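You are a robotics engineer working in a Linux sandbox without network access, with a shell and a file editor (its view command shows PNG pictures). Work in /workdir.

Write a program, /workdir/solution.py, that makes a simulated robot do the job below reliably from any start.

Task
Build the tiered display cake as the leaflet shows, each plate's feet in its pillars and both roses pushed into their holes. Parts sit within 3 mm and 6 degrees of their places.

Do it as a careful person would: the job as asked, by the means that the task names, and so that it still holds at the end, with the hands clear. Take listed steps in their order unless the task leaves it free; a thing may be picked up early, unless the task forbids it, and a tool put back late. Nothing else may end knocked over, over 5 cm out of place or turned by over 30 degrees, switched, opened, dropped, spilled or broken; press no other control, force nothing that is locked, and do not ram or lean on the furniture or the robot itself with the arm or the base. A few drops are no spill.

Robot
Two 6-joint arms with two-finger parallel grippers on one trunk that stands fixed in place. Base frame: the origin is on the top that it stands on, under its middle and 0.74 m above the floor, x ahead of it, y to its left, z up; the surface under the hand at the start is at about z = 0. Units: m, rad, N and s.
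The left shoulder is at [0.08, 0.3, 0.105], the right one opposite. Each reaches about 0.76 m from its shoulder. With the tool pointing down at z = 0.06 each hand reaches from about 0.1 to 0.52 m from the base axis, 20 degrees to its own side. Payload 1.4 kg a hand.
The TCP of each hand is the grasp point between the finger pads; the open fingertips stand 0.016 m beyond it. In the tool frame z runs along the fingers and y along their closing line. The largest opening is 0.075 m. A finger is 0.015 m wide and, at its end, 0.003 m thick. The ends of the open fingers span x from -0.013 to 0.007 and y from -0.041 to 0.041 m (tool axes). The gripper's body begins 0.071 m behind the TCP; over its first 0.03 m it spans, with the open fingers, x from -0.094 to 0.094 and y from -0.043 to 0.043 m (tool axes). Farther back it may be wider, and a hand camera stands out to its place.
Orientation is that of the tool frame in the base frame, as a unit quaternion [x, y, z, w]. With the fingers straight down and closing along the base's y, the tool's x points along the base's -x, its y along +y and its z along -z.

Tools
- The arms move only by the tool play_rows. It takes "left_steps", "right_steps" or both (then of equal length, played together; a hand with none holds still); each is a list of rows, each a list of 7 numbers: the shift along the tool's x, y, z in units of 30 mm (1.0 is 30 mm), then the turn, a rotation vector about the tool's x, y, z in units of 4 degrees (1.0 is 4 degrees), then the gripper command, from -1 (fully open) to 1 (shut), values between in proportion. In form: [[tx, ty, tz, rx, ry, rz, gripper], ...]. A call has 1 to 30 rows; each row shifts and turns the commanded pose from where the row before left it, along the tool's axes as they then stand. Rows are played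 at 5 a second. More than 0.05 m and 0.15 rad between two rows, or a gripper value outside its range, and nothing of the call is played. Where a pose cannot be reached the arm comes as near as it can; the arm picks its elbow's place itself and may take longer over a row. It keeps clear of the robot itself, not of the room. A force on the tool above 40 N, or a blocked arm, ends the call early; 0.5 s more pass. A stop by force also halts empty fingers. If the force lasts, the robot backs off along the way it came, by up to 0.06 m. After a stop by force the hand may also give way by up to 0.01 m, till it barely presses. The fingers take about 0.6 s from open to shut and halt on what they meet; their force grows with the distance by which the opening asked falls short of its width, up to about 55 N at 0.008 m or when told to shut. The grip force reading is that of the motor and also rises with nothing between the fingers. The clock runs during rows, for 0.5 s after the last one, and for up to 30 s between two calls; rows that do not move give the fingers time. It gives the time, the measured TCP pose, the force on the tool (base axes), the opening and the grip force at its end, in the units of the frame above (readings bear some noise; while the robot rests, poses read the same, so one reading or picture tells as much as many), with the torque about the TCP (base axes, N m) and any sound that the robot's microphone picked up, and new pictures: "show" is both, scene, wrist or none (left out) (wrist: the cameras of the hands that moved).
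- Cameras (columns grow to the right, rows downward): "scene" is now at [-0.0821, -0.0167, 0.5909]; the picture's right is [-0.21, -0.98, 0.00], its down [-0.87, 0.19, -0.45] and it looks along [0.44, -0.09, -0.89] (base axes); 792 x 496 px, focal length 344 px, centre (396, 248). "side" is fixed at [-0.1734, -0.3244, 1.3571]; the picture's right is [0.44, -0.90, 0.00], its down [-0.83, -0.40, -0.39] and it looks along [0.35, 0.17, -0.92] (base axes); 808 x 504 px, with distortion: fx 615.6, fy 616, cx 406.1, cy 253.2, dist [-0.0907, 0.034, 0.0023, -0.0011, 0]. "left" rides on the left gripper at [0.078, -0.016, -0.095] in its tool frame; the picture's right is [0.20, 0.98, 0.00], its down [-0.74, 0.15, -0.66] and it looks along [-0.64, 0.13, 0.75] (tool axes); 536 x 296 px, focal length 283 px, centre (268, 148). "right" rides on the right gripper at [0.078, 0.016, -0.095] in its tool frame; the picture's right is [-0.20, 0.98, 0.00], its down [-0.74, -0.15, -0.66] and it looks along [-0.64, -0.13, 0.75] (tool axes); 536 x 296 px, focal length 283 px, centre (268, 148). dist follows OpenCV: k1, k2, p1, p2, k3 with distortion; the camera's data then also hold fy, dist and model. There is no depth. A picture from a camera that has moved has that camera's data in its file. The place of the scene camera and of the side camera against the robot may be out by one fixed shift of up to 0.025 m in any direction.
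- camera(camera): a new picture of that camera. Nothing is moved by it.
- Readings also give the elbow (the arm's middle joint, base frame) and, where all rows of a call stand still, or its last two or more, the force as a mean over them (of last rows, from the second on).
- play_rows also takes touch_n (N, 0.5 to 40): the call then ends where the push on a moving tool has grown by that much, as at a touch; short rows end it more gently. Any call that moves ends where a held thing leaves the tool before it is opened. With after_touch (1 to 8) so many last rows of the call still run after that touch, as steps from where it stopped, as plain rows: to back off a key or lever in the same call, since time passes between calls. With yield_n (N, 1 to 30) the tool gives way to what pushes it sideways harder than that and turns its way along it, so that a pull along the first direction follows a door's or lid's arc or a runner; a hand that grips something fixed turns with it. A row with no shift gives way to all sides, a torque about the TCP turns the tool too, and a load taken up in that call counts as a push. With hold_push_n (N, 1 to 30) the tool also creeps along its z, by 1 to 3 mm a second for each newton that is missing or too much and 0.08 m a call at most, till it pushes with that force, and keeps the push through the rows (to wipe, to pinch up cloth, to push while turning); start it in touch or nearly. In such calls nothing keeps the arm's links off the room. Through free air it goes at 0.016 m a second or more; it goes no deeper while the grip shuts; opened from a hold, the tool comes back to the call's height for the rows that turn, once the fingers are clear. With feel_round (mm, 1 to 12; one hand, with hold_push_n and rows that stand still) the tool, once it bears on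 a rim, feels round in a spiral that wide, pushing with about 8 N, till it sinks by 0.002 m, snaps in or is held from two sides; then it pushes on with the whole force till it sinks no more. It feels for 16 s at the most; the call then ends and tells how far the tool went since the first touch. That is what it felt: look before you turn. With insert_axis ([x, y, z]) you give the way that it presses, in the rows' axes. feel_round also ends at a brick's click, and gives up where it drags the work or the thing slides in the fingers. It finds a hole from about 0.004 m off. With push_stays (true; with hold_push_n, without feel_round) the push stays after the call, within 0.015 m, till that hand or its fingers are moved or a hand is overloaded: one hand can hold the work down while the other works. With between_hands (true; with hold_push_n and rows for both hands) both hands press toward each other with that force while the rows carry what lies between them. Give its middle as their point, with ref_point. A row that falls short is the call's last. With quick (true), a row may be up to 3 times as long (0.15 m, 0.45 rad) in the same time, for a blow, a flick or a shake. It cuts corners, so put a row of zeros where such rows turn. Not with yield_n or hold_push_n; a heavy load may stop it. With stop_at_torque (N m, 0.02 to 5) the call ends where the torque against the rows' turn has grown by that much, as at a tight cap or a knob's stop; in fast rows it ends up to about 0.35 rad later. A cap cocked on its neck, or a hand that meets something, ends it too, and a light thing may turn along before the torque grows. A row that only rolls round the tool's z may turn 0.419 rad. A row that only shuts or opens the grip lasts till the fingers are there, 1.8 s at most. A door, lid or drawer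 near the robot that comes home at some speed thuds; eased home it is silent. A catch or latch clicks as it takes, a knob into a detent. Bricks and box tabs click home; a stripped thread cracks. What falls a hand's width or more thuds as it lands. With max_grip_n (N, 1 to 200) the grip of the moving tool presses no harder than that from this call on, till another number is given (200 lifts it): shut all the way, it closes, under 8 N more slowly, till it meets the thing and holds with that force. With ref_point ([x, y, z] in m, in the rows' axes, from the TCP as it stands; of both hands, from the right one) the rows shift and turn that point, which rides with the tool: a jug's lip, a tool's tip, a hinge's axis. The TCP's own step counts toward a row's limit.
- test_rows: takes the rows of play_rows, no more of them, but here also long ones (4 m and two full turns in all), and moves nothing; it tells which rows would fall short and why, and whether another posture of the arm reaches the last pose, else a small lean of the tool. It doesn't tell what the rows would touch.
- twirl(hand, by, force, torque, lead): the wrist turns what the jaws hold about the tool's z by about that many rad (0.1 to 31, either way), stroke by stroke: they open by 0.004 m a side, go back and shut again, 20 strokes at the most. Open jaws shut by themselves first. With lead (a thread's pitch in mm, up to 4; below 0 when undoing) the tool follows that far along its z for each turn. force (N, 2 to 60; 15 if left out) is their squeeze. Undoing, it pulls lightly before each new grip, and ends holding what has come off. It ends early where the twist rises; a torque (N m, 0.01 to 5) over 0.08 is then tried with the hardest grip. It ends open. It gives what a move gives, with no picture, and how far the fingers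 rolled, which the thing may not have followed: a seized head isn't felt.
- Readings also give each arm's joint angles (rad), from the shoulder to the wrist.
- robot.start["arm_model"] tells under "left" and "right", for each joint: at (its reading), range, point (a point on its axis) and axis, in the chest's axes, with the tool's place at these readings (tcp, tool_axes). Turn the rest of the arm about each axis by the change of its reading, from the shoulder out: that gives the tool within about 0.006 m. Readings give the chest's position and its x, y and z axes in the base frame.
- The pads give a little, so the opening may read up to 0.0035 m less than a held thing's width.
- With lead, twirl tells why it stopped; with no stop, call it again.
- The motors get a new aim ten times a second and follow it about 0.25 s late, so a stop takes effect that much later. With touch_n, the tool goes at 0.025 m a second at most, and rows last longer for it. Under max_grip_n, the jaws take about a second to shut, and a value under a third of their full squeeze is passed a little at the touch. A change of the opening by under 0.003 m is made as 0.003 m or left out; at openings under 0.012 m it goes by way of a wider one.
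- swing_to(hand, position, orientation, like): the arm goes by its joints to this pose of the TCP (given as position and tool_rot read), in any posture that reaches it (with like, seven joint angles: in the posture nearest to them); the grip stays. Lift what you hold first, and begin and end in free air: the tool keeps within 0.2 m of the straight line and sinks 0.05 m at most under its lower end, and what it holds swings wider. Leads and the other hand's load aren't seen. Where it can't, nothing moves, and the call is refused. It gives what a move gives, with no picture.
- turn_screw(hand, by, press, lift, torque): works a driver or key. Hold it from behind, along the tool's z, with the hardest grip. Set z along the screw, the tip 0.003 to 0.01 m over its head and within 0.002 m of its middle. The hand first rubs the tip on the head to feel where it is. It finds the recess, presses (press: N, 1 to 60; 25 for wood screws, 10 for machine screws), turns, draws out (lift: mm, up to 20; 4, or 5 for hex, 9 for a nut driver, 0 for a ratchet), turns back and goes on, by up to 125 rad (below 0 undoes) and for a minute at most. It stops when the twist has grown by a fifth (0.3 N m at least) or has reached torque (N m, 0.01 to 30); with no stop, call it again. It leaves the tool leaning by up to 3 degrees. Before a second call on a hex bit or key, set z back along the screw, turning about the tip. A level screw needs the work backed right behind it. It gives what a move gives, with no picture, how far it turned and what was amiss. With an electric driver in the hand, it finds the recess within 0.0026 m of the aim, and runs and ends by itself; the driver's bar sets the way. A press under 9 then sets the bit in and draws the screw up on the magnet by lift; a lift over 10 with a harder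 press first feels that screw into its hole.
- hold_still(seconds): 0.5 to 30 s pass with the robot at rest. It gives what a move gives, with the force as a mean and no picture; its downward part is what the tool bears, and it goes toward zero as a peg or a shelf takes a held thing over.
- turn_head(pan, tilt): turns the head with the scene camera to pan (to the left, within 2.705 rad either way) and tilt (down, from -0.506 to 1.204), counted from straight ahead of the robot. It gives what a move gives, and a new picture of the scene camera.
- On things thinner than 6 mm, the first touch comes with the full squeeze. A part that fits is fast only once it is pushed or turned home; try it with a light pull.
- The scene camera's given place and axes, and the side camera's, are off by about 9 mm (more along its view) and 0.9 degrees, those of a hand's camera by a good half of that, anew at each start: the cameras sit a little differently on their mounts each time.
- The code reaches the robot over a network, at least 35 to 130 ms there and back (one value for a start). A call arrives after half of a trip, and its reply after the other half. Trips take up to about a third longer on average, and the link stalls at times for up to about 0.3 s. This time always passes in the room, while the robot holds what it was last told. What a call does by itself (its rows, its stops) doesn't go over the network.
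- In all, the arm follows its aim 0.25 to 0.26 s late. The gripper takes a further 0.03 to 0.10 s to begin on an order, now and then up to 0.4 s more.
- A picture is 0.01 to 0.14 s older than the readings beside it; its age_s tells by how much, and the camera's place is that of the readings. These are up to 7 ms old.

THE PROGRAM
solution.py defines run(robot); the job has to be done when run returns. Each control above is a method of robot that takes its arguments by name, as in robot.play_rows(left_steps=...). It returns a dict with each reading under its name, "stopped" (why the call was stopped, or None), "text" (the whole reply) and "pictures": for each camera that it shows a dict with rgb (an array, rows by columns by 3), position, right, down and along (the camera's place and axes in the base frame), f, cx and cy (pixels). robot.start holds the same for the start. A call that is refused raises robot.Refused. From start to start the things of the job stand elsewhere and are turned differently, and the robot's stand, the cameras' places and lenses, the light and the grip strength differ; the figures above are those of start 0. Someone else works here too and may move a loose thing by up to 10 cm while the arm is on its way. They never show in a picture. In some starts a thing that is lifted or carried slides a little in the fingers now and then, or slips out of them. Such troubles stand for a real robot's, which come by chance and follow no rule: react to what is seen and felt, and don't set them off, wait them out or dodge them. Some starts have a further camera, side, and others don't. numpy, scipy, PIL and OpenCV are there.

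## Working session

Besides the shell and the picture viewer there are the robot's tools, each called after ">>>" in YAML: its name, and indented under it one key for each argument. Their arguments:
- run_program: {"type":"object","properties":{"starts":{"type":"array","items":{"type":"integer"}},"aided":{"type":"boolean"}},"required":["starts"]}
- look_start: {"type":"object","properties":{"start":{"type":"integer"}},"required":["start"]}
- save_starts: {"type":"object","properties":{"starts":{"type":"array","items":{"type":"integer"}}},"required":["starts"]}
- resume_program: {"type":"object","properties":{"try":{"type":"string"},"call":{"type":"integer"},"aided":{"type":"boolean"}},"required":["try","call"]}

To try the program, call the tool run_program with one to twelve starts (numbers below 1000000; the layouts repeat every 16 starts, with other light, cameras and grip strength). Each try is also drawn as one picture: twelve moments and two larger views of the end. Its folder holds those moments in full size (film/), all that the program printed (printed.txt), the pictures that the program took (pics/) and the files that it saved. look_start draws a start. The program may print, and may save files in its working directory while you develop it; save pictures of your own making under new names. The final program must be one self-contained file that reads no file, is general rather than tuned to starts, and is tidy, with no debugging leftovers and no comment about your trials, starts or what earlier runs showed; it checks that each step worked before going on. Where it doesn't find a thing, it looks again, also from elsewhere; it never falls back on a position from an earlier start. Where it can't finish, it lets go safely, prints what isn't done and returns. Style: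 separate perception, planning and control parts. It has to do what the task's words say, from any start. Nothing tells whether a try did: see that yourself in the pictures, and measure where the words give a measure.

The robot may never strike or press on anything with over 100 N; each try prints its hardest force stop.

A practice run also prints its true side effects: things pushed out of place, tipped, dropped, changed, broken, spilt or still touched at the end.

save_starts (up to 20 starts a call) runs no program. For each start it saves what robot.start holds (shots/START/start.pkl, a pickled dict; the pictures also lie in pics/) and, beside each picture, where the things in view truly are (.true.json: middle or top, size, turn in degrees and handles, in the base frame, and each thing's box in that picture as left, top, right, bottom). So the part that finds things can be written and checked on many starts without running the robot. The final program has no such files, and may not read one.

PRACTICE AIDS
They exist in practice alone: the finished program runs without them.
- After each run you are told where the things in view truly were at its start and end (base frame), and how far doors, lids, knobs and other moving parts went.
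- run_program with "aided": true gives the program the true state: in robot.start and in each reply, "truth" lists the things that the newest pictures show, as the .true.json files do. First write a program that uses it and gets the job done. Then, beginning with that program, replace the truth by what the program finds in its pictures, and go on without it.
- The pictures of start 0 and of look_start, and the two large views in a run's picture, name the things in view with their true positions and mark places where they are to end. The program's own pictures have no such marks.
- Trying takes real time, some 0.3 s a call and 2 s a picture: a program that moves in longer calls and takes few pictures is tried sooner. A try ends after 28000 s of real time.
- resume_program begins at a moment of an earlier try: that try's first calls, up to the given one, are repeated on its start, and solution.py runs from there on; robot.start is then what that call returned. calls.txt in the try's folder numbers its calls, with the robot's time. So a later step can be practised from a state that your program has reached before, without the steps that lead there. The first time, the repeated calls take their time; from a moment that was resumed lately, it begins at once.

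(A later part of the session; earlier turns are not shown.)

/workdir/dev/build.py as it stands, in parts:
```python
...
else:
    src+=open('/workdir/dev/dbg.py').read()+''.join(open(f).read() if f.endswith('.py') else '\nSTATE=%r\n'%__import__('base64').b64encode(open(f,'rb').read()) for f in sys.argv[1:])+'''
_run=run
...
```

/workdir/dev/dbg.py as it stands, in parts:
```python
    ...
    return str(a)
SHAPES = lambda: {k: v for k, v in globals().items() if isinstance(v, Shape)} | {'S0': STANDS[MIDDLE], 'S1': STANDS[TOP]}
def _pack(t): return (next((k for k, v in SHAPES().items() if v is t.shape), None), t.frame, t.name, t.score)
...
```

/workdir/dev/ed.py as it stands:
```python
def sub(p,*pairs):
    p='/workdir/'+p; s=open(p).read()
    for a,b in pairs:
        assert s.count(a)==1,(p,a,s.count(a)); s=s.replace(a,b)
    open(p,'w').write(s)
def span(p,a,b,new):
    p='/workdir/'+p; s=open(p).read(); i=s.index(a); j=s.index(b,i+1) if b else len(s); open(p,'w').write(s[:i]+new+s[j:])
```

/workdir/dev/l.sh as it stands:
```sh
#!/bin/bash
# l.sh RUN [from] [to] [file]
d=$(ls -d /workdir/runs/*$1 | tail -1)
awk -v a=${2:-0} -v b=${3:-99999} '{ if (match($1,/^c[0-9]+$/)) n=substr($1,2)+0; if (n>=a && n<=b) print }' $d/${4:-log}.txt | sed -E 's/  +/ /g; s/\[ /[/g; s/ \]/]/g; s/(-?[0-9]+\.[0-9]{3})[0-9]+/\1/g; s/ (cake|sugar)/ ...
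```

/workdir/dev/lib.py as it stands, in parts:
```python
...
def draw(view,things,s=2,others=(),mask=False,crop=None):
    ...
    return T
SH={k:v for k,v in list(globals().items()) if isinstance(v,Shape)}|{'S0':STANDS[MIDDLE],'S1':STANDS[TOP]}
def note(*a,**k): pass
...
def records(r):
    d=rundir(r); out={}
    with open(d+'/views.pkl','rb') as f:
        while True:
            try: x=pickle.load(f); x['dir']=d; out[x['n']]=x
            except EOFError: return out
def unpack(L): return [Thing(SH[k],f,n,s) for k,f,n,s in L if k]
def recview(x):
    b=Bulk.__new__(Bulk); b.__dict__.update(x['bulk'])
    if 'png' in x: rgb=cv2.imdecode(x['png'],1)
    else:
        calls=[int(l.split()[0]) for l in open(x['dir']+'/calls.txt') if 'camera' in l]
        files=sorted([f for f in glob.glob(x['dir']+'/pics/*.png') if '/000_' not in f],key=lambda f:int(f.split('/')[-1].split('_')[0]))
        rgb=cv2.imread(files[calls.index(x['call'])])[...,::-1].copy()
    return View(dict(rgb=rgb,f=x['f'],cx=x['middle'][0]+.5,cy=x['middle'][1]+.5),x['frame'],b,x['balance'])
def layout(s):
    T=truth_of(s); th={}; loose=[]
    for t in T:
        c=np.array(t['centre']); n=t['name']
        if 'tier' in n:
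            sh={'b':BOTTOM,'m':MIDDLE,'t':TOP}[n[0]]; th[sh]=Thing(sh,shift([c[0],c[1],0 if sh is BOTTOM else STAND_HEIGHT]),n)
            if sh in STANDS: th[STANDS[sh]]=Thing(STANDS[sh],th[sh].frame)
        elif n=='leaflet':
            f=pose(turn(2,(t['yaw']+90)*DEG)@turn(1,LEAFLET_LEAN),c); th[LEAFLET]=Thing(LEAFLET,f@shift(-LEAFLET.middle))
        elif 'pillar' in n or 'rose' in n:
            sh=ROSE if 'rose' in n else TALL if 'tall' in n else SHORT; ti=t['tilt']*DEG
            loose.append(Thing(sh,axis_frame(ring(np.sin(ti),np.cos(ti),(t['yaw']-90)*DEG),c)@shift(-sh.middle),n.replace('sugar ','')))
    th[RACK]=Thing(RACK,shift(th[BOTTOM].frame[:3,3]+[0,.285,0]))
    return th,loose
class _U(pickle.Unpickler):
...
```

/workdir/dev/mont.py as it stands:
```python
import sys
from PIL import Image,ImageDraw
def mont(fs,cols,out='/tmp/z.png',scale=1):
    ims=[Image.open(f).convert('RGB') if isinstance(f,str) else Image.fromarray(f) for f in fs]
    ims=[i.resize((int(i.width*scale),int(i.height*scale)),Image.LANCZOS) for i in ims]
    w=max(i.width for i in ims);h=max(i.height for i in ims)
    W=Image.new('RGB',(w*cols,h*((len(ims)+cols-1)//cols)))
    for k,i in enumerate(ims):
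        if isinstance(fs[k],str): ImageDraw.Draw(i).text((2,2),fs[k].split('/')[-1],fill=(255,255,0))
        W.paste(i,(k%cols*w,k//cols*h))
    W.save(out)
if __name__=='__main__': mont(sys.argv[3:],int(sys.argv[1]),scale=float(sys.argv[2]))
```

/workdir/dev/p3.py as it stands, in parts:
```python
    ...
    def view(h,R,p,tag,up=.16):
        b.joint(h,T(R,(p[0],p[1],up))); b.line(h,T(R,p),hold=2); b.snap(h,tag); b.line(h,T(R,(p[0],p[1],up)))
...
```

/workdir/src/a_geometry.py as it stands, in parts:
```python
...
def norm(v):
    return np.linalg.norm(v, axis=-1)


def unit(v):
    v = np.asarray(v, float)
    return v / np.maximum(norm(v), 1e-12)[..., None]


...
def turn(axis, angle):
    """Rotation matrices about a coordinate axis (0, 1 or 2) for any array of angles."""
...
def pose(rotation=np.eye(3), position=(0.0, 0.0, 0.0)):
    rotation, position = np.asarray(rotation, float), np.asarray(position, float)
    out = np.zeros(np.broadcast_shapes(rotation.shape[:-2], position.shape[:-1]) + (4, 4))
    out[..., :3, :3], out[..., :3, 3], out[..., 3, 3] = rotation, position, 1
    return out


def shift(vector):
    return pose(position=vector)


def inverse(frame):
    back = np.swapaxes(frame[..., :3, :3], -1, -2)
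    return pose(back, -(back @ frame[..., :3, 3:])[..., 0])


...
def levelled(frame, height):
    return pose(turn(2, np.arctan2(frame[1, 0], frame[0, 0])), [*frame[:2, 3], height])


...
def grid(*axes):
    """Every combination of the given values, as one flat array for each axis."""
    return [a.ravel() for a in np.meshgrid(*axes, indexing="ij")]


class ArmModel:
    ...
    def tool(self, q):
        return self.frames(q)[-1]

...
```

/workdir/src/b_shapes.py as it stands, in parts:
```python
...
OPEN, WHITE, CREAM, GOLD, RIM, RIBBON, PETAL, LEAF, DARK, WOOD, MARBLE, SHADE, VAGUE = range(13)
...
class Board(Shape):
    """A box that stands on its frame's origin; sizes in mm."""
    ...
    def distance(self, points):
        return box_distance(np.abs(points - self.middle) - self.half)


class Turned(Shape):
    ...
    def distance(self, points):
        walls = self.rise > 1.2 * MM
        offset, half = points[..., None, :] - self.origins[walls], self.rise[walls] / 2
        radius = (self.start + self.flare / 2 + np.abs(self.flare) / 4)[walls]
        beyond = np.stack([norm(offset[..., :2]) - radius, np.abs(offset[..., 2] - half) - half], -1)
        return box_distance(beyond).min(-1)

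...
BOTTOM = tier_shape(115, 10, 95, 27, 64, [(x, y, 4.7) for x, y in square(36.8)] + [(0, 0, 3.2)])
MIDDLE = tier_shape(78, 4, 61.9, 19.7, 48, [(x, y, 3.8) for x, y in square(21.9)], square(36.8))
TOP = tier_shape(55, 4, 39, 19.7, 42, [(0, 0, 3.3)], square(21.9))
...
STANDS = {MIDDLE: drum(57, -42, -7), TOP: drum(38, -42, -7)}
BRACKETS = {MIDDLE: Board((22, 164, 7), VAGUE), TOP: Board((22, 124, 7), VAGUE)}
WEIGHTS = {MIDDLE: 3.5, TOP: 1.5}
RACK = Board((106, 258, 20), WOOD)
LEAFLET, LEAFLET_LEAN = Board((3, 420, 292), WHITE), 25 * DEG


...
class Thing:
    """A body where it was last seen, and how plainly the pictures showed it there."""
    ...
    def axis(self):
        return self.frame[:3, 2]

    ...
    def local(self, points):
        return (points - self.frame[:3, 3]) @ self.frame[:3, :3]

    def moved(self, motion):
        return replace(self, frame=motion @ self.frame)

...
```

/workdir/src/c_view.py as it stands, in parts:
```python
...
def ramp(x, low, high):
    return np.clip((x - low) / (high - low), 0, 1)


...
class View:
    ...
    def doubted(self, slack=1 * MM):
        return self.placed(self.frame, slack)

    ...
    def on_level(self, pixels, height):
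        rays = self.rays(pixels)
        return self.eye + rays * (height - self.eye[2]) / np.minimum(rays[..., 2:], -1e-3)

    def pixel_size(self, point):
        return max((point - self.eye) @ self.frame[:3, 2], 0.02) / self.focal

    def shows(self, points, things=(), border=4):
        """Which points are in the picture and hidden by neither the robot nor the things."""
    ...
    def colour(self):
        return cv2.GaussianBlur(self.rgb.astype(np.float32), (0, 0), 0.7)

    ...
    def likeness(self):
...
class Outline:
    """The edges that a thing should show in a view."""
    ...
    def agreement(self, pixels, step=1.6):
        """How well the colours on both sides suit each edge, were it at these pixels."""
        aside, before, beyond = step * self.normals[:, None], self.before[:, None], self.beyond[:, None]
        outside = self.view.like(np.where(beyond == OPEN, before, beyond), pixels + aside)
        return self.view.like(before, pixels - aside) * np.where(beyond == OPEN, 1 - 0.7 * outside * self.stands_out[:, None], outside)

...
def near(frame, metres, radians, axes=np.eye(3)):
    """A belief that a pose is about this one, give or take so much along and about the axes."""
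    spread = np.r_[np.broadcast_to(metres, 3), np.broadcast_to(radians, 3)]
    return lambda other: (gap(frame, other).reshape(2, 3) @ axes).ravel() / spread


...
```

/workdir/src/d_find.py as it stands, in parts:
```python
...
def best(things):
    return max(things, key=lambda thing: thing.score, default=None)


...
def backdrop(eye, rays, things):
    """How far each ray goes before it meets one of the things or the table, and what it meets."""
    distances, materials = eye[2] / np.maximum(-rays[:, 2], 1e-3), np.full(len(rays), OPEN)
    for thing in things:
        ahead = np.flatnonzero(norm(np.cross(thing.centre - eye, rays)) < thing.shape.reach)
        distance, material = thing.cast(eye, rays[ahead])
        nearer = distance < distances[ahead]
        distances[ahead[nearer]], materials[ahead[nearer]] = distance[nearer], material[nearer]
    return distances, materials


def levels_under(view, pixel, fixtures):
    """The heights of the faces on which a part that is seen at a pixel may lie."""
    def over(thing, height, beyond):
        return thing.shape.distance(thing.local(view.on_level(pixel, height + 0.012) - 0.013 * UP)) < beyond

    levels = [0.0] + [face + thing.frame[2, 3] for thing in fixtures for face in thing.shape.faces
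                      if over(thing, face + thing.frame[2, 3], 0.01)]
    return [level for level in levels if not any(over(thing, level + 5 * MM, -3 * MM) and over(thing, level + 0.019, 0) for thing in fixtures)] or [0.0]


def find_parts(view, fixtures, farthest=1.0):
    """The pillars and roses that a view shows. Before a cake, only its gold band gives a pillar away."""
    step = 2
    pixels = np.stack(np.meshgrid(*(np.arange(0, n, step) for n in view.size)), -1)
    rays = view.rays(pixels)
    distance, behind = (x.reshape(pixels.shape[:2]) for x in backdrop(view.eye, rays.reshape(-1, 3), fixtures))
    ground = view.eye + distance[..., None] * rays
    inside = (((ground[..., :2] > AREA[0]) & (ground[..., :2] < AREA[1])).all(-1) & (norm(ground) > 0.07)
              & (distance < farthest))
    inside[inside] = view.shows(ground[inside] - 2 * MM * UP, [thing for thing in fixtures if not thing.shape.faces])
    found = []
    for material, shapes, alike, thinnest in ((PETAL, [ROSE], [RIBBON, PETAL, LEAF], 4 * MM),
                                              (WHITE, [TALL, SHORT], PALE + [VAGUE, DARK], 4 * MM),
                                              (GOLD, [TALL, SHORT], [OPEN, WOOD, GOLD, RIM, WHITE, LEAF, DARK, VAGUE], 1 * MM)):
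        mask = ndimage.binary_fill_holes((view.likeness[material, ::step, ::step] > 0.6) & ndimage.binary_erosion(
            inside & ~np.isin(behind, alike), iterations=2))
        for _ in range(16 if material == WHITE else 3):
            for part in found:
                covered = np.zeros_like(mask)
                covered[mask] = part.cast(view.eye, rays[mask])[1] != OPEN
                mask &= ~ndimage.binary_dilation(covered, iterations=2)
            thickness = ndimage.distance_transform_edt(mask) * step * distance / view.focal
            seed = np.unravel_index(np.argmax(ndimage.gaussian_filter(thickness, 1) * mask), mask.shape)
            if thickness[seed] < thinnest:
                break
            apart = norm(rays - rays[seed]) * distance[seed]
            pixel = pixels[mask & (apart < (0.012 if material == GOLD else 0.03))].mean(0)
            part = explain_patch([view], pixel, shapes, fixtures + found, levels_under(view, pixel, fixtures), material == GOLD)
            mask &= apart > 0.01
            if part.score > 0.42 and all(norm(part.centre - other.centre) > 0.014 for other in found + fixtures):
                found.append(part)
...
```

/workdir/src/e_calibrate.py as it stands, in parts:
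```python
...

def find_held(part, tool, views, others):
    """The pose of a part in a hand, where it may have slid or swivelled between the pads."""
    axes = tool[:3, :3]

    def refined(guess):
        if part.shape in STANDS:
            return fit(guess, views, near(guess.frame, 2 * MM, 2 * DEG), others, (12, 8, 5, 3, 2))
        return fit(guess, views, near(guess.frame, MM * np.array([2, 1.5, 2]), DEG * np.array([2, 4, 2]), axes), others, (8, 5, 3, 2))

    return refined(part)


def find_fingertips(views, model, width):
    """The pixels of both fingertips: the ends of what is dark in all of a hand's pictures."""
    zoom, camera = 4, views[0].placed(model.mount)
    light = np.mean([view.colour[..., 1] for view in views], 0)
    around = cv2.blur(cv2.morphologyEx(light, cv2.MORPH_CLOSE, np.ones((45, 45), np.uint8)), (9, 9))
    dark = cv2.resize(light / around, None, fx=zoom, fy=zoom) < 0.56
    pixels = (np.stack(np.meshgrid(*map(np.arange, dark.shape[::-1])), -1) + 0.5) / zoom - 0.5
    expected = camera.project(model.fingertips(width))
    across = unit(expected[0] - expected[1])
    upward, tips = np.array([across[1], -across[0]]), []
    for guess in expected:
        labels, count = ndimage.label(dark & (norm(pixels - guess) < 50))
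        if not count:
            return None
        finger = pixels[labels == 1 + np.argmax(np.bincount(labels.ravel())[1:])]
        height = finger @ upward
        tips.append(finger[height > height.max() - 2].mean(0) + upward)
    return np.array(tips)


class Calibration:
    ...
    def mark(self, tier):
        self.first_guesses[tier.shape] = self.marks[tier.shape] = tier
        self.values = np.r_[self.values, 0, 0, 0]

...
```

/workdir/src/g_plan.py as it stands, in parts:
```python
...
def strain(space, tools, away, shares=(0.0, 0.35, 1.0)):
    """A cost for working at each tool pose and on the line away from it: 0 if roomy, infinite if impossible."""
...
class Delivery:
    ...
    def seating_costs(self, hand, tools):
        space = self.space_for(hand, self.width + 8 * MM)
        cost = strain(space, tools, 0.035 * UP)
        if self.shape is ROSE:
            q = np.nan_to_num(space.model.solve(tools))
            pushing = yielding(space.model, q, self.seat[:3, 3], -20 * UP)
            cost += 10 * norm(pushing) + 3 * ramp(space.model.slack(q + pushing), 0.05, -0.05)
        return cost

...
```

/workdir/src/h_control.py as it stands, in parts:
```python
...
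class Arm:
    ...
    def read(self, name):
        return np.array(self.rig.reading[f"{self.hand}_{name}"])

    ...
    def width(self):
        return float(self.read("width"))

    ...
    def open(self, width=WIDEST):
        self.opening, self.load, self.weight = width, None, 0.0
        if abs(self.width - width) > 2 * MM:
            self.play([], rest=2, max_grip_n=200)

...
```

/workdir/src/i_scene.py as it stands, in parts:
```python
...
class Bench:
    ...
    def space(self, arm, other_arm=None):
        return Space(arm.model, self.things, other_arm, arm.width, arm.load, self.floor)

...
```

```bash
cd /workdir && python3 - <<'E'
exec(open('dev/ed.py').read())
sub('src/b_shapes.py',("LEAFLET, LEAFLET_LEAN =","# The heights of the faces on which a stray part may come to lie.\nFACES = {RACK: [RACK.top], **{tier: [tier.profile[2, 1], tier.top] for tier in (BOTTOM, MIDDLE, TOP)}}\nLEAFLET, LEAFLET_LEAN ="))
span('src/d_find.py',"def levels_under(","def find_parts(",'''def levels_under(view, pixel, fixtures):
    """The heights of the faces on which a part that is seen at a pixel may lie."""
    levels = []
    for level in [0.0] + [thing.frame[2, 3] + face for thing in fixtures for face in FACES.get(thing.shape, ())]:
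        spot = view.on_level(pixel, level + 0.012)
        drop = backdrop(spot, unit([[0.01, 0, -1]]), fixtures)[0][0]
        if abs(drop - 0.012) < 3 * MM and all(thing.shape.distance(thing.local(spot)) > -8 * MM for thing in fixtures):
            levels.append(level)
    return levels or [0.0]


''')
sub('src/d_find.py',("if not thing.shape.faces]","if thing.shape not in FACES]"),("[RIBBON, PETAL, LEAF], 4","[RIBBON, PETAL, LEAF, VAGUE], 4"))
span('src/e_calibrate.py',"def find_held(","def find_fingertips(",'''def resemblance(thing, views, others):
    """How well the views' colours suit a thing that is within a few millimetres of this pose."""
    outlines = [Outline(thing, view, others, spacing=6) for view in views]
    marks = [outline.agreement(outline.pixels[:, None], 3 * MM / outline.view.pixel_size(thing.centre)) for outline in outlines]
    return sum(mark.sum() for mark in marks) / (sum(map(len, marks)) + 10)


def find_held(part, tool, views, others):
    """The pose of a part in a hand, where it may have slid or swivelled between the pads."""
    is_tier = part.shape in STANDS
    spread = (2 * MM, 2 * DEG) if is_tier else (MM * np.array([2, 1.5, 2]), DEG * np.array([2, 4, 2]), tool[:3, :3])

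    def refined(guess):
        seen = fit(guess, views, near(guess.frame, *spread), others, (8, 5, 3, 2))
        return fit(seen, views, near(seen.frame, *spread), others) if norm(seen.centre - guess.centre) > 3 * MM else seen

    slips = zip(*grid(MM * np.arange(-10, 11, 5), MM * np.arange(-10, 21, 5), DEG * np.arange(-2, 3) * (5 if is_tier else 14)))
    guesses = [part.moved(tool @ pose(turn(1, swivel), [x, 0, z]) @ inverse(tool)) for x, z, swivel in slips
               if not (is_tier and swivel and (x or z))]
    guesses.sort(key=lambda guess: -resemblance(guess, views, others))
    unmoved, slipped = refined(part), best(map(refined, guesses[:3]))
    return slipped if slipped.score > unmoved.score + 0.05 else unmoved


''')
E
cat > /tmp/t1.py <<'E'
exec(open('/workdir/dev/lib.py').read())
for r in sys.argv[1:]:
    R=records(r)
    for n,x in R.items():
        if x['tag']!='stock': continue
        t0=time.time(); v=recview(x); ot=unpack(x['others']); ot+=[Thing(BRACKETS[s],shift(o.centre*[1,1,0])) for o in ot for s in STANDS if o.shape is STANDS[s]]
        f=find_parts(v,ot,1.0 if x['cam']=='scene' else .37); out=[]
        for p in f:
            tr=min(x['truth'],key=lambda u:norm(p.centre-u['centre'])); d=norm(p.centre-tr['centre']); ti=np.degrees(np.arccos(p.axis[2]))
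            if d>.01 or abs(ti-tr['tilt'])>12 or tr['name'][:3]!=p.name[:3]: out.append('%s %s t%.0f s%.2f (d %.0f %s %d)'%(p.name,p.centre,ti,p.score,d*1e3,tr['name'][:5],tr['tilt']))
        print(r,n,x['cam'],len(x['things']),'->',len(f),'%.1fs'%(time.time()-t0),out)
E
python3 /tmp/t1.py 022_start5 022_start7 022_start3 021_start0
```

```text
022_start5 29 scene 11 -> 13 5.3s ['red rose [ 0.487 -0.415  0.012] t54 s0.86 (d 17 red s 0)', 'short pillar [0.364 0.048 0.009] t90 s0.44 (d 60 short 91)', 'tall pillar [ 0.507 -0.147  0.011] t90 s0.51 (d 114 short 91)', 'tall pillar [0.521 0.252 0.011] t90 s0.52 (d 156 tall  0)']
022_start5 30 left 1 -> 1 0.4s []
022_start5 43 left 1 -> 2 5.5s []
022_start5 44 right 2 -> 2 0.8s []
022_start5 55 right 2 -> 2 1.4s []
022_start5 66 right 4 -> 4 6.5s []
022_start5 79 scene 8 -> 8 7.1s ['red rose [ 0.489 -0.42   0.015] t84 s0.87 (d 19 red s 0)', 'tall pillar [ 0.508 -0.147  0.011] t90 s0.51 (d 114 short 91)', 'tall pillar [0.521 0.252 0.011] t90 s0.52 (d 155 tall  0)']
022_start5 80 left 0 -> 1 9.5s []
022_start5 81 scene 7 -> 9 6.7s ['red rose [ 0.489 -0.42   0.015] t84 s0.88 (d 19 red s 0)', 'tall pillar [0.521 0.252 0.011] t90 s0.53 (d 155 tall  0)', 'short pillar [0.5   0.227 0.009] t90 s0.44 (d 124 tall  0)', 'short pillar [ 0.508 -0.16   0.009] t90 s0.57 (d 123 short 91)']
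022_start5 82 left 0 -> 1 7.5s []
022_start5 83 scene 7 -> 9 6.7s ['red rose [ 0.489 -0.42   0.015] t84 s0.87 (d 19 red s 0)', 'tall pillar [0.522 0.252 0.011] t90 s0.52 (d 156 tall  0)', 'short pillar [0.5   0.227 0.009] t90 s0.46 (d 124 tall  0)', 'short pillar [ 0.508 -0.159  0.009] t90 s0.55 (d 123 short 91)']
022_start5 84 left 0 -> 1 5.8s []
022_start5 85 scene 7 -> 9 4.9s ['red rose [ 0.489 -0.42   0.015] t84 s0.88 (d 19 red s 0)', 'tall pillar [0.519 0.251 0.012] t91 s0.47 (d 154 tall  0)', 'tall pillar [0.515 0.189 0.011] t90 s0.44 (d 100 tall  0)', 'short pillar [ 0.508 -0.16   0.009] t90 s0.55 (d 123 short 91)']
022_start5 86 left 0 -> 1 6.7s []
022_start7 29 scene 5 -> 6 4.6s ['pink rose [0.25  0.472 0.012] t54 s0.93 (d 13 pink  0)', 'tall pillar [0.431 0.133 0.032] t179 s0.65 (d 10 tall  0)']
022_start3 29 scene 11 -> 11 5.3s ['red rose [0.206 0.161 0.012] t54 s0.88 (d 12 red s 0)', 'pink rose [0.446 0.099 0.012] t54 s0.94 (d 13 pink  0)', 'short pillar [0.253 0.03  0.009] t90 s0.43 (d 28 tall  0)', 'short pillar [0.376 0.085 0.029] t90 s0.63 (d 28 short 92)']
022_start3 30 left 3 -> 3 8.4s ['tall pillar [0.423 0.16  0.038] t179 s0.65 (d 6 tall  0)']
022_start3 41 right 3 -> 3 2.7s []
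022_start3 52 left 4 -> 4 6.4s []
022_start3 67 right 3 -> 3 1.1s []
022_start3 78 right 2 -> 2 2.6s []
022_start3 90 right 0 -> 0 2.5s []
021_start0 2 right 0 -> 0 1.8s []
021_start0 11 left 1 -> 1 0.4s []
021_start0 22 left 2 -> 2 9.4s []
021_start0 33 right 1 -> 1 2.0s []
021_start0 44 right 1 -> 1 5.3s []
021_start0 56 right 0 -> 0 0.2s []
021_start0 62 left 1 -> 1 3.8s []
```

```bash
cd /workdir && python3 - <<'E'
exec(open('dev/ed.py').read())
sub('src/d_find.py',
("distance[nearer], material[nearer]","distance[nearer], material[nearer] if thing.shape in FACES else VAGUE"),
("view.shows(ground[inside] - 2 * MM * UP, [thing for thing in fixtures if thing.shape not in FACES])","view.shows(ground[inside])"),
("def find_parts(view, fixtures, farthest=1.0):\n    \"\"\"The pillars and roses that a view shows. Before a cake, only its gold band gives a pillar away.\"\"\"",
"""# What gives a part away: a material, the shapes that have it, the backdrops that hide it, and its least half width.
CLUES = [(PETAL, [ROSE], [RIBBON, VAGUE], 4 * MM), (WHITE, [TALL, SHORT], PALE + [VAGUE, DARK], 4 * MM)]
BAND_CLUE = (GOLD, [TALL, SHORT], [OPEN, WOOD, GOLD, RIM, DARK, VAGUE], 1 * MM)


def find_parts(view, fixtures, farthest=1.0, clues=CLUES):
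    \"\"\"The pillars and roses that a view shows.\"\"\""""))
span('src/d_find.py',"    for material, shapes, alike, thinnest in (","        mask = ndimage","    for material, shapes, alike, thinnest in clues:\n")
E
cat > /tmp/t2.py <<'E'
exec(open('/workdir/dev/lib.py').read())
ims=[]
for a in sys.argv[1:]:
    r,n=a.split(':'); x=records(r)[int(n)]
    v=recview(x); ot=unpack(x['others']); ot+=[Thing(BRACKETS[s],shift(o.centre*[1,1,0])) for o in ot for s in STANDS if o.shape is STANDS[s]]
    f=find_parts(v,ot,1.0 if x['cam']=='scene' else .37); im=draw(v,[replace(t,name=t.name[:1]) for t in f+[o for o in ot if o.shape is LEAFLET]],2,[o for o in ot if o.shape is not LEAFLET])
    ims.append(im[300:800,100:1100] if x['cam']=='scene' else im)
mont(ims,1)
E
python3 /tmp/t2.py 022_start5:81 022_start7:29
```

```text
(no output)
```

View /tmp/z.png

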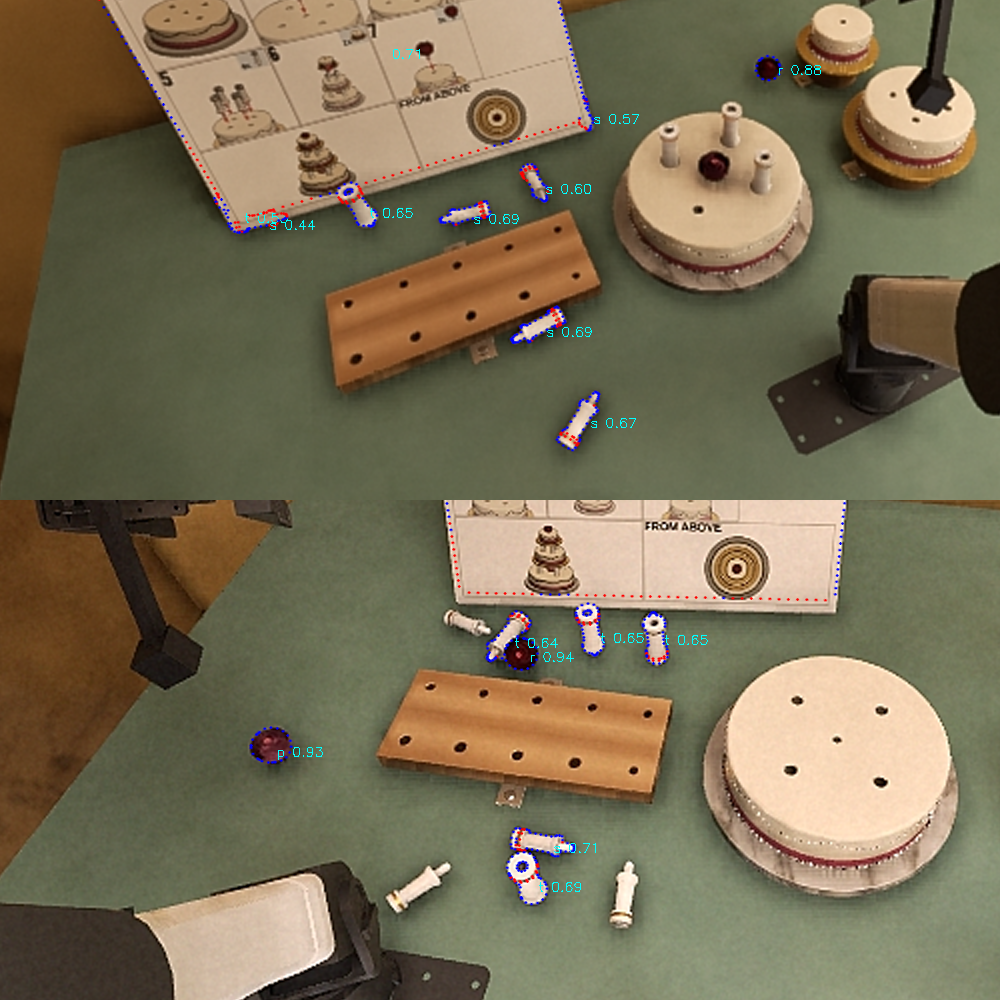

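```bash
cd /workdir && cat > /tmp/t3.py <<'E'
exec(open('/workdir/dev/lib.py').read())
_e=explain_patch
def explain_patch(*a):
    p=_e(*a); print(a[1],p.name,p.centre,round(p.score,2)); return p
x=records('022_start7')[29]; v=recview(x); ot=unpack(x['others']); find_parts(v,ot)
ims=[cv2.resize(np.dstack([(255*v.likeness[WHITE]).astype('uint8')]*3)[190:380,150:480],None,fx=2,fy=2,interpolation=0)]
R=records('022_start5')
for n in (80,43):
    x=R[n]; ot=unpack(x['others']); ims.append(draw(recview(x),[o for o in ot if o.shape in(LEAFLET,RACK)],1))
x=records('022_start3')[92]; ot=unpack(x['others']); ims.append(draw(recview(x),[o for o in ot if o.shape in(LEAFLET,RACK)],1))
mont(ims,2)
E
python3 /tmp/t3.py
```

```text
[185.229 272.543] pink rose [0.25  0.472 0.012] 0.93
[309.83  226.766] red rose [0.402 0.272 0.013] 0.94
[582.34  458.679] short pillar [ 0.052 -0.21   0.009] 0.29
[269.916 402.372] short pillar [0.048 0.202 0.008] 0.26
[588.409 472.74 ] short pillar [ 0.032 -0.229  0.009] 0.34
[576.547 445.534] short pillar [ 0.066 -0.209  0.009] 0.28
[259.906 414.406] short pillar [0.029 0.22  0.009] 0.29
[274.026 414.632] tall pillar [0.03  0.225 0.011] 0.27
[575.357 469.743] short pillar [ 0.032 -0.229  0.009] 0.33
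[587.812 446.482] short pillar [ 0.086 -0.229  0.009] 0.28
[278.376 393.091] short pillar [0.063 0.202 0.009] 0.27
[263.883 391.708] short pillar [0.082 0.224 0.009] 0.27
[313.207 332.992] short pillar [0.199 0.186 0.008] 0.71
[344.452 209.29 ] tall pillar [0.424 0.199 0.031] 0.65
[376.485 211.515] tall pillar [0.431 0.133 0.032] 0.65
[304.2  295.84] tall pillar [0.253 0.218 0.011] 0.41
[306.179 212.   ] tall pillar [0.42  0.294 0.01 ] 0.64
[315.077 342.308] tall pillar [0.154 0.18  0.031] 0.69
```

View /tmp/z.png

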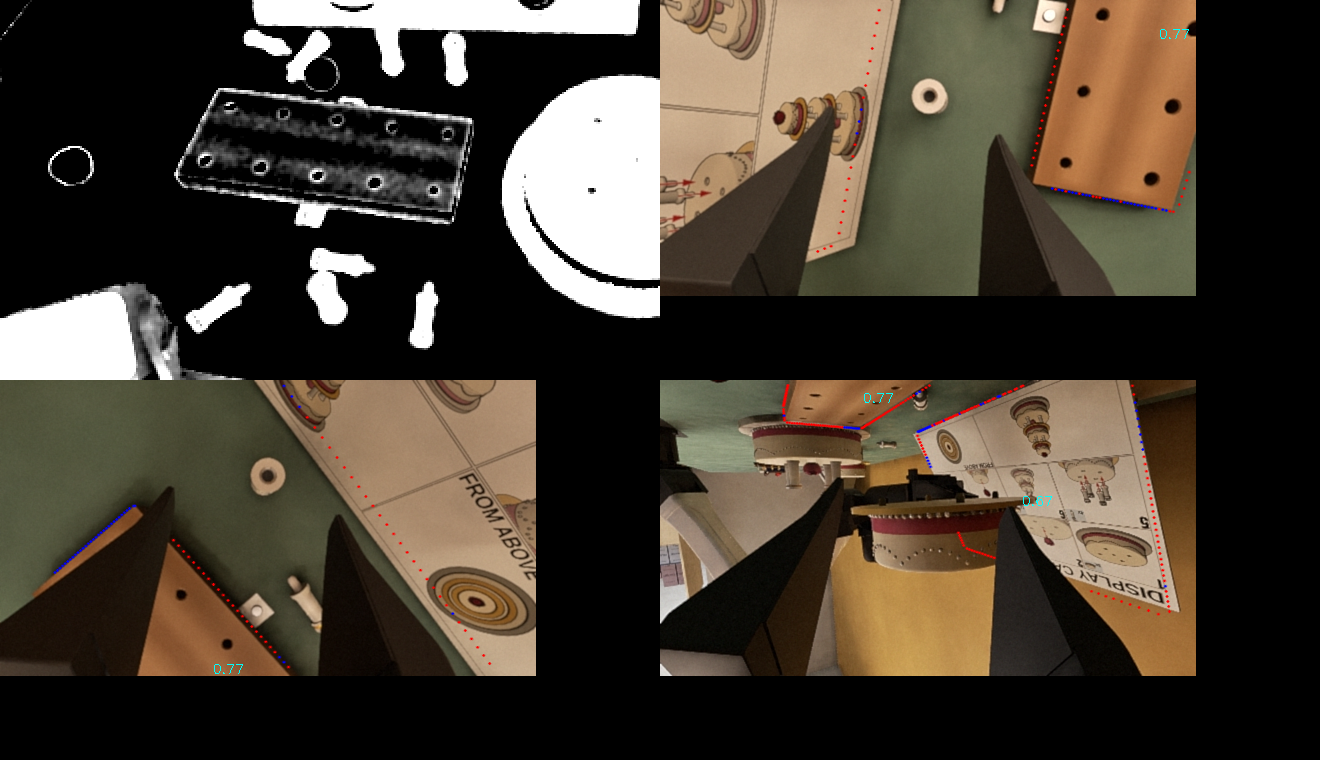

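```bash
cd /workdir && cat > /tmp/t4.py <<'E'
exec(open('/workdir/dev/lib.py').read())
S=[]
for r,ns in (('022_start5',[29,80,43]),('022_start3',[29,92,30]),('022_start7',[29]),('022_start1',[29]),('020_start0',[29])):
    R=records(r); ot=unpack(R[ns[0]]['others']); L=[o for o in ot if o.shape is LEAFLET][0]
    S.append(([recview(R[n]).doubted(2*MM) for n in ns],L,[t for t in R[ns[0]]['truth'] if t['name']=='leaflet'][0]))
print(S[0][2])
for w,h,lean in [(420,292,25),(420,297,27),(420,300,28),(420,305,30),(426,303,29),(430,305,30),(420,315,33),(430,320,35),(410,300,30)]:
    B=Board((3,w,h),WHITE); out=[]
    for vs,L,tr in S:
        f=shift([-.012,0,0])@levelled(L.frame,0)@pose(turn(1,lean*DEG)); t=fit(Thing(B,f),vs,near(f,[.02,.02,.0001],[.0001,.0001,.2]),(),(14,10,7,4,2.5,2)); out.append('%.2f %s'%(t.score,((t.centre-tr['centre'])*1e3).round()))
    print(w,h,lean,*out)
E
python3 /tmp/t4.py
```

```text
Traceback (most recent call last):
  File "/tmp/t4.py", line 5, in <module>
    S.append(([recview(R[n]).doubted(2*MM) for n in ns],L,[t for t in R[ns[0]]['truth'] if t['name']=='leaflet'][0]))
                                                          ~~~~~~~~~~~~~~~~~~~~~~~~~~~~~~~~~~~~~~~~~~~~~~~~~~~~~~^^^
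IndexError: list index out of range
```

```bash
cd /workdir && sed -i "s/\[t for t in R\[ns\[0\]\]\['truth'\] if/[t for t in truth_of(int(r[9:])) if/" /tmp/t4.py && python3 /tmp/t4.py
```

```text
{'name': 'leaflet', 'centre': [0.589, 0.042, 0.133], 'size': [0.42, 0.193, 0.265], 'yaw': -92.0, 'tilt': 0, 'foot_top_z': [0.0, 0.265], 'box': [323, -5, 513, 194]}
420 292 25 0.72 [-26.   5.  -1.] 0.51 [-27.  -1.  -1.] 0.72 [-23.  -3.  -1.] 0.50 [-29.   2.  -1.] 0.79 [-24.  -1.  -1.]
420 297 27 0.71 [-25.   3.  -1.] 0.61 [-25.   0.  -1.] 0.68 [-27.  -2.  -1.] 0.70 [-24.   2.  -1.] 0.89 [-22.  -1.  -1.]
420 300 28 0.86 [-23.   2.  -1.] 0.69 [-24.  -0.  -1.] 0.88 [-24.  -3.  -1.] 0.89 [-20.   0.  -1.] 0.92 [-22.  -0.  -1.]
420 305 30 0.90 [-22.   4.  -1.] 0.73 [-25.  -1.  -1.] 0.91 [-24.  -4.  -1.] 0.95 [-22.  -1.  -1.] 0.96 [-23.   2.  -1.]
426 303 29 0.90 [-15.  -2.  -0.] 0.73 [-14.  -7.  -1.] 0.92 [-10.   1.  -0.] 0.94 [-6.  2. -0.] 0.94 [-8. -1. -1.]
430 305 30 0.91 [-9. -5. -1.] 0.74 [-11.  -9.  -1.] 0.93 [-2.  3. -1.] 0.94 [ 3.  3. -1.] 0.92 [ 1. -0. -1.]
420 315 33 0.71 [-19.   3.  -1.] 0.60 [-21.  -3.  -1.] 0.69 [-25.  -3.  -1.] 0.69 [-22.  -0.  -1.] 0.84 [-19.   6.  -1.]
430 320 35 0.66 [-6. -1. -2.] 0.55 [-11.  -7.  -2.] 0.51 [ 1. -1. -2.] 0.51 [ 4. -2. -2.] 0.81 [ 0.  4. -2.]
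410 300 30 0.80 [-31.  13.  -3.] 0.63 [-36.   7.  -3.] 0.87 [-47. -10.  -3.] 0.91 [-45.  -2.  -3.] 0.71 [-40.   6.  -3.]
```

```bash
cd /workdir && python3 - <<'E'
exec(open('dev/ed.py').read())
sub('src/b_shapes.py',("Board((3, 420, 292), WHITE), 25 * DEG","Board((3, 420, 305), WHITE), 30 * DEG"),
("BRACKETS = {MIDDLE: Board((22, 164, 7), VAGUE), TOP: Board((22, 124, 7), VAGUE)}\n",""),
("RACK = Board((106, 258, 20), WOOD)\n","RACK = Board((106, 258, 20), WOOD)\nBRACKETS = {MIDDLE: Board((22, 164, 7), VAGUE), TOP: Board((22, 124, 7), VAGUE), RACK: Board((154, 24, 7), VAGUE)}\n"))
sub('src/d_find.py',("range(16 if material == WHITE else 3)","range(24 if material == WHITE else 4)"),
("ndimage.gaussian_filter(thickness, 1) * mask)","ndimage.gaussian_filter(thickness, 1) * (thickness >= thinnest) * light)"),
("    found = []\n    for material","    found, light = [], ndimage.gaussian_filter(view.colour[::step, ::step, 0], 2) ** 2\n    for material"))
sub('dev/lib.py',("th[LEAFLET]=Thing(LEAFLET,f@shift(-LEAFLET.middle))","th[LEAFLET]=Thing(LEAFLET,shift([-.022,0,0])@f@shift(-LEAFLET.middle))"),
("    return th,loose","    th[BRACKETS[RACK]]=Thing(BRACKETS[RACK],th[RACK].frame)\n    return th,loose"),
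("{'S0':STANDS[MIDDLE],'S1':STANDS[TOP]}","{'S0':STANDS[MIDDLE],'S1':STANDS[TOP],'B0':BRACKETS[MIDDLE],'B1':BRACKETS[TOP],'B2':BRACKETS[RACK]}"))
sub('dev/dbg.py',("{'S0': STANDS[MIDDLE], 'S1': STANDS[TOP]}","{'S0':STANDS[MIDDLE],'S1':STANDS[TOP],'B0':BRACKETS[MIDDLE],'B1':BRACKETS[TOP],'B2':BRACKETS[RACK]}"))
E
cat dev/plantest.py; sed -n '/set_in/,$p' runs/021_start0/log.txt | head -0; W=160 dev/l.sh 021_start0 | grep -E "lowered|pressed|check <" | sed -E 's/TRUE.*//' | sed -n '1,4p;17,32p'
```

```text
exec(open('/workdir/dev/lib.py').read())
def lean(T): return np.degrees(np.arccos(-T[2,2]))
for s in map(int,sys.argv[2:]):
    th,loose=layout(s); things=list(th.values())+loose; B=th[BOTTOM].frame; M=B@shift(UP*(BOTTOM.top+TALL.top)); T=M@shift(UP*(MIDDLE.top+SHORT.top))
    steps=[('pink rose',B@shift(BOTTOM.holes[4]))]+[('tall pillar',B@shift(BOTTOM.holes[i])) for i in (3,0,2,1)]+[('middle cake tier',M)]+[('short pillar',M@shift(MIDDLE.holes[i])) for i in (3,0,2,1)]+[('top cake tier',T),('red rose',T@shift(TOP.holes[0]))]
    print('layout',s,B[1,3])
    for name,seat in steps:
        part=next((p for p in things if p.name==name),None)
        if not part: print('  missing',name); continue
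        things.remove(part); t=time.process_time()
        if sys.argv[1] in name+'*':
            sf=lambda hand,width,load=None,ignored=(): Space(ARMS[hand],things,None,width,load)
            D=Delivery(part.shape,seat,sf); m=D.picking(part); out='  %-12s %s '%(name[:12],part.centre[:2]); f=part.frame
            if m: out+='pick %s %.1f lean %.0f'%(m.hand,m.cost,lean(m.tool))+(' az %.0f b %.0f'%(np.degrees(np.arctan2(m.tool[1,2],m.tool[0,2])),np.degrees(np.arctan2(*(inverse(m.tool)@f)[[0,2],3])))if D.is_tier else '')
            for k in range(4):
                if not m: out+=' FAIL'; break
                load=Thing(part.shape,inverse(m.tool)@f); m=D.onward(m.hand,load)
                if m and m.offer is None: out+=' | seat %s %.1f lean %.0f'%(m.hand,m.cost,lean(m.tool)); break
                if m: f=m.offer@load.frame; out+=' | over %.1f at %s yy %.1f zz %.1f'%(m.cost,f[:3,3].round(2),m.tool[:3,1]@m.offer[:3,1],m.tool[:3,2]@m.offer[:3,2])+(' b %.0f'%np.degrees(np.arctan2(*(inverse(m.tool)@f)[[0,2],3]))if D.is_tier else '')
            print(out,'%.1fs'%(time.process_time()-t))
        things.append(Thing(part.shape,seat))
c388 lowered .000 [-.138 -.311 -.986 .364 .529 -.153] 
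c389 pressed 2 -.001 [-.056 -.15 .602 -.086 .334 -.084] 
c394 check <middle tier [.311 -.147 .134] tilt .2 az -172 s .68> [.512 1.607 .212 .025 -.181 .] 
c429 lowered .001 [-.389 .789 -1.443 .058 .146 .355] 
c610 pressed 2 -.000 [-.665 .681 .261 -.178 .067 -.365] 
c615 check <top tier [.312 -.148 .219] tilt .4 az -98 s .40> [1.175 .641 -.230 .394 -.057 -.000] 
c655 lowered .011 [-1.229 -.607 -10.945 -1.351 2.166 .043] 
c656 pressed 3 .011 [-1.516 -.398 -11.036 -.133 .711 -.123] 
c657 pressed 5 .010 [-1.383 -.156 -10.153 .090 .533 -.218] 
c658 pressed 8 .008 [-.918 .112 -8.602 .440 .127 -.401] 
c659 pressed 12 .005 [-1.039 1.773 -5.060 .999 -.031 -.050] 
c660 pressed 16 -.001 [-.379 2.374 .990 1.720 -.848 -.213] 
c665 check <red rose [.310 -.148 .251] tilt 1.2 az -112 s .66> [-.475 .835 .507 1.156 -.464 .000] 
```

```bash
cd /workdir && python3 - <<'E'
exec(open('dev/ed.py').read())
sub('src/g_plan.py',("        cost = strain(space, tools, 0.035 * UP)\n","        across = ramp(space.model.side * tools[..., 1, 2], 0, 0.6) * (not self.is_tier)\n        cost = strain(space, tools, 0.035 * UP) + across\n"))
E
(python3 dev/plantest.py '*' 0 1 2 3 4 5 6 7 > /tmp/pa.txt &  python3 dev/plantest.py '*' 8 9 10 11 12 13 14 15 > /tmp/pb.txt; wait); cat /tmp/pa.txt /tmp/pb.txt | awk '/layout/||/FAIL/||/missing/||/over/{print;next} {match($0,/pick [a-z]+ ([0-9.]+)/); s=substr($0,RSTART,RLENGTH); split(s,a," "); if (a[3]>4) print}' | sed -E 's/ +/ /g' | cut -c1-170
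```

```text
layout 0 -0.15
 middle cake [ 0.29 -0.4 ] pick right 7.1 lean 87 az 10 b 90 | over 4.2 at [0.33 0.12 0.14] yy -1.0 zz -1.0 b 75 | seat left 0.0 lean 90 7.1s
layout 1 -0.15
 middle cake [ 0.29 -0.4 ] pick right 7.1 lean 87 az 10 b 90 | over 4.2 at [0.33 0.12 0.14] yy -1.0 zz -0.9 b 75 | seat left 0.0 lean 90 6.0s
 short pillar [ 0.489 -0.197] pick right 7.9 lean 10 | over 4.1 at [0.19 0.17 0.11] yy 0.5 zz -0.5 | seat left 0.0 lean 100 4.1s
layout 2 -0.15
 middle cake [ 0.29 -0.4 ] pick right 7.1 lean 87 az 10 b 90 | over 4.2 at [0.33 0.12 0.14] yy -1.0 zz -1.0 b 75 | seat left 0.0 lean 90 7.8s
layout 3 -0.2
 middle cake [ 0.29 -0.45] pick right 6.9 lean 87 az 4 b 90 | over 4.1 at [0.38 0.18 0.1 ] yy -1.0 zz -0.5 b 90 | seat left 0.0 lean 90 5.9s
 short pillar [0.358 0.223] FAIL 0.3s
 short pillar [ 0.499 -0.285] pick right 5.7 lean 9 | over 5.6 at [0.32 0.15 0.29] yy -1.0 zz -0.9 | seat left 0.1 lean 100 3.4s
layout 4 -0.15
 pink rose [ 0.248 -0.008] pick right 6.9 lean 25 | seat right 2.7 lean 30 0.5s
 middle cake [ 0.29 -0.4 ] pick right 7.1 lean 87 az 10 b 90 | over 4.2 at [0.33 0.12 0.14] yy -1.0 zz -1.0 b 75 | seat left 0.0 lean 90 5.9s
layout 5 -0.25
 middle cake [ 0.29 -0.5 ] pick right 6.3 lean 87 az -2 b 90 | over 4.1 at [0.35 0.13 0.11] yy -1.0 zz -0.3 b 90 | seat left 0.0 lean 90 5.0s
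 short pillar [ 0.244 -0.021] FAIL 0.3s
 top cake tie [ 0.455 -0.505] pick right 4.4 lean 87 az 32 b 90 | seat right 0.1 lean 87 1.7s
layout 6 -0.2
 middle cake [ 0.29 -0.45] pick right 7.0 lean 87 az 4 b 90 | over 4.3 at [0.34 0.13 0.15] yy -1.0 zz -0.5 b 90 | seat left 0.0 lean 90 5.2s
layout 7 -0.05
 tall pillar [0.421 0.295] pick left 6.9 lean 11 | over 4.1 at [0.4 0.13 0.12] yy 0.5 zz -0.3 | seat right 0.0 lean 60 3.8s
 middle cake [ 0.29 -0.3 ] pick right 7.3 lean 87 az 30 b 90 | over 4.1 at [ 0.42 -0.28 0.12] yy -1.0 zz -0.4 b 75 | seat left 0.0 lean 90 5.5s
 short pillar [0.148 0.28 ] pick right 8.0 lean 31 | over 4.1 at [ 0.42 -0.25 0.12] yy -0.2 zz -0.4 | seat left 0.0 lean 30 3.2s
layout 8 -0.15
 middle cake [ 0.29 -0.4 ] pick right 7.2 lean 87 az 10 b 90 | over 4.3 at [0.31 0.1 0.14] yy -1.0 zz -1.0 b 75 | seat left 0.0 lean 90 10.0s
 short pillar [ 0.33 -0.007] FAIL 0.4s
 red rose [0.424 0.242] pick left 5.1 lean 50 | seat left 4.1 lean 50 0.5s
layout 9 -0.15
 middle cake [ 0.29 -0.4 ] pick right 7.2 lean 87 az 10 b 90 | over 4.3 at [0.31 0.1 0.14] yy -1.0 zz -1.0 b 75 | seat left 0.0 lean 90 6.3s
 short pillar [0.146 0.144] pick left 4.6 lean 9 | over 4.1 at [0.39 0.18 0.12] yy 0.3 zz -0.3 | seat right 0.0 lean 40 12.2s
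layout 10 -0.05
 middle cake [ 0.29 -0.3 ] pick right 7.4 lean 87 az 30 b 90 | over 4.1 at [ 0.42 -0.28 0.12] yy -1.0 zz -0.4 b 90 | seat left 0.0 lean 90 6.6s
layout 11 -0.05
 middle cake [ 0.29 -0.3 ] pick right 7.3 lean 87 az 30 b 90 | over 4.1 at [ 0.42 -0.28 0.12] yy -1.0 zz -0.4 b 75 | seat left 0.0 lean 90 5.0s
layout 12 -0.15
 pink rose [0.207 0.074] pick left 5.8 lean 20 | over 5.7 at [0.32 0.04 0.11] yy 0.2 zz -0.9 | seat right 0.9 lean 10 4.4s
 middle cake [ 0.29 -0.4 ] pick right 7.2 lean 87 az 10 b 90 | over 4.2 at [0.34 0.17 0.14] yy -1.0 zz -0.6 b 90 | seat left 0.0 lean 90 5.5s
 short pillar [0.177 0.289] pick left 6.9 lean 21 | over 4.1 at [0.39 0.18 0.12] yy 0.5 zz -0.6 | seat right 0.0 lean 40 3.4s
layout 13 -0.15
 pink rose [0.398 0.187] pick left 7.6 lean 4 | over 7.6 at [0.39 0.18 0.12] yy 0.0 zz 0.2 | seat right 1.0 lean 20 17.5s
 middle cake [ 0.29 -0.4 ] pick right 7.2 lean 87 az 10 b 90 | over 4.2 at [0.3 0.15 0.15] yy -1.0 zz -0.9 b 90 | seat left 0.0 lean 90 5.8s
 red rose [0.407 0.335] pick left 5.1 lean 50 | seat left 4.1 lean 50 0.5s
layout 14 -0.2
 middle cake [ 0.29 -0.45] pick right 6.9 lean 87 az 4 b 90 | over 4.2 at [0.37 0.18 0.13] yy -1.0 zz -0.5 b 90 | seat left 0.0 lean 90 6.0s
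 short pillar [ 0.084 -0.061] pick right 4.8 lean 19 | over 4.3 at [0.36 0.06 0.16] yy 0.2 zz -0.3 | seat left 0.0 lean 60 10.4s
 short pillar [ 0.486 -0.156] pick right 4.8 lean 23 | seat right 0.5 lean 70 0.3s
layout 15 -0.15
 tall pillar [0.414 0.123] pick right 14.1 lean 43 | seat right 0.4 lean 50 0.4s
 middle cake [ 0.29 -0.4 ] pick right 7.2 lean 87 az 10 b 90 | over 4.2 at [0.34 0.17 0.14] yy -1.0 zz -0.6 b 90 | seat left 0.0 lean 90 5.7s
 short pillar [0.383 0.2 ] pick left 5.6 lean 11 | over 4.1 at [0.4 0.13 0.12] yy 0.9 zz -0.4 | seat right 0.0 lean 40 3.4s
 red rose [0.41 0.262] pick left 5.1 lean 50 | seat left 4.1 lean 50 0.5s
```

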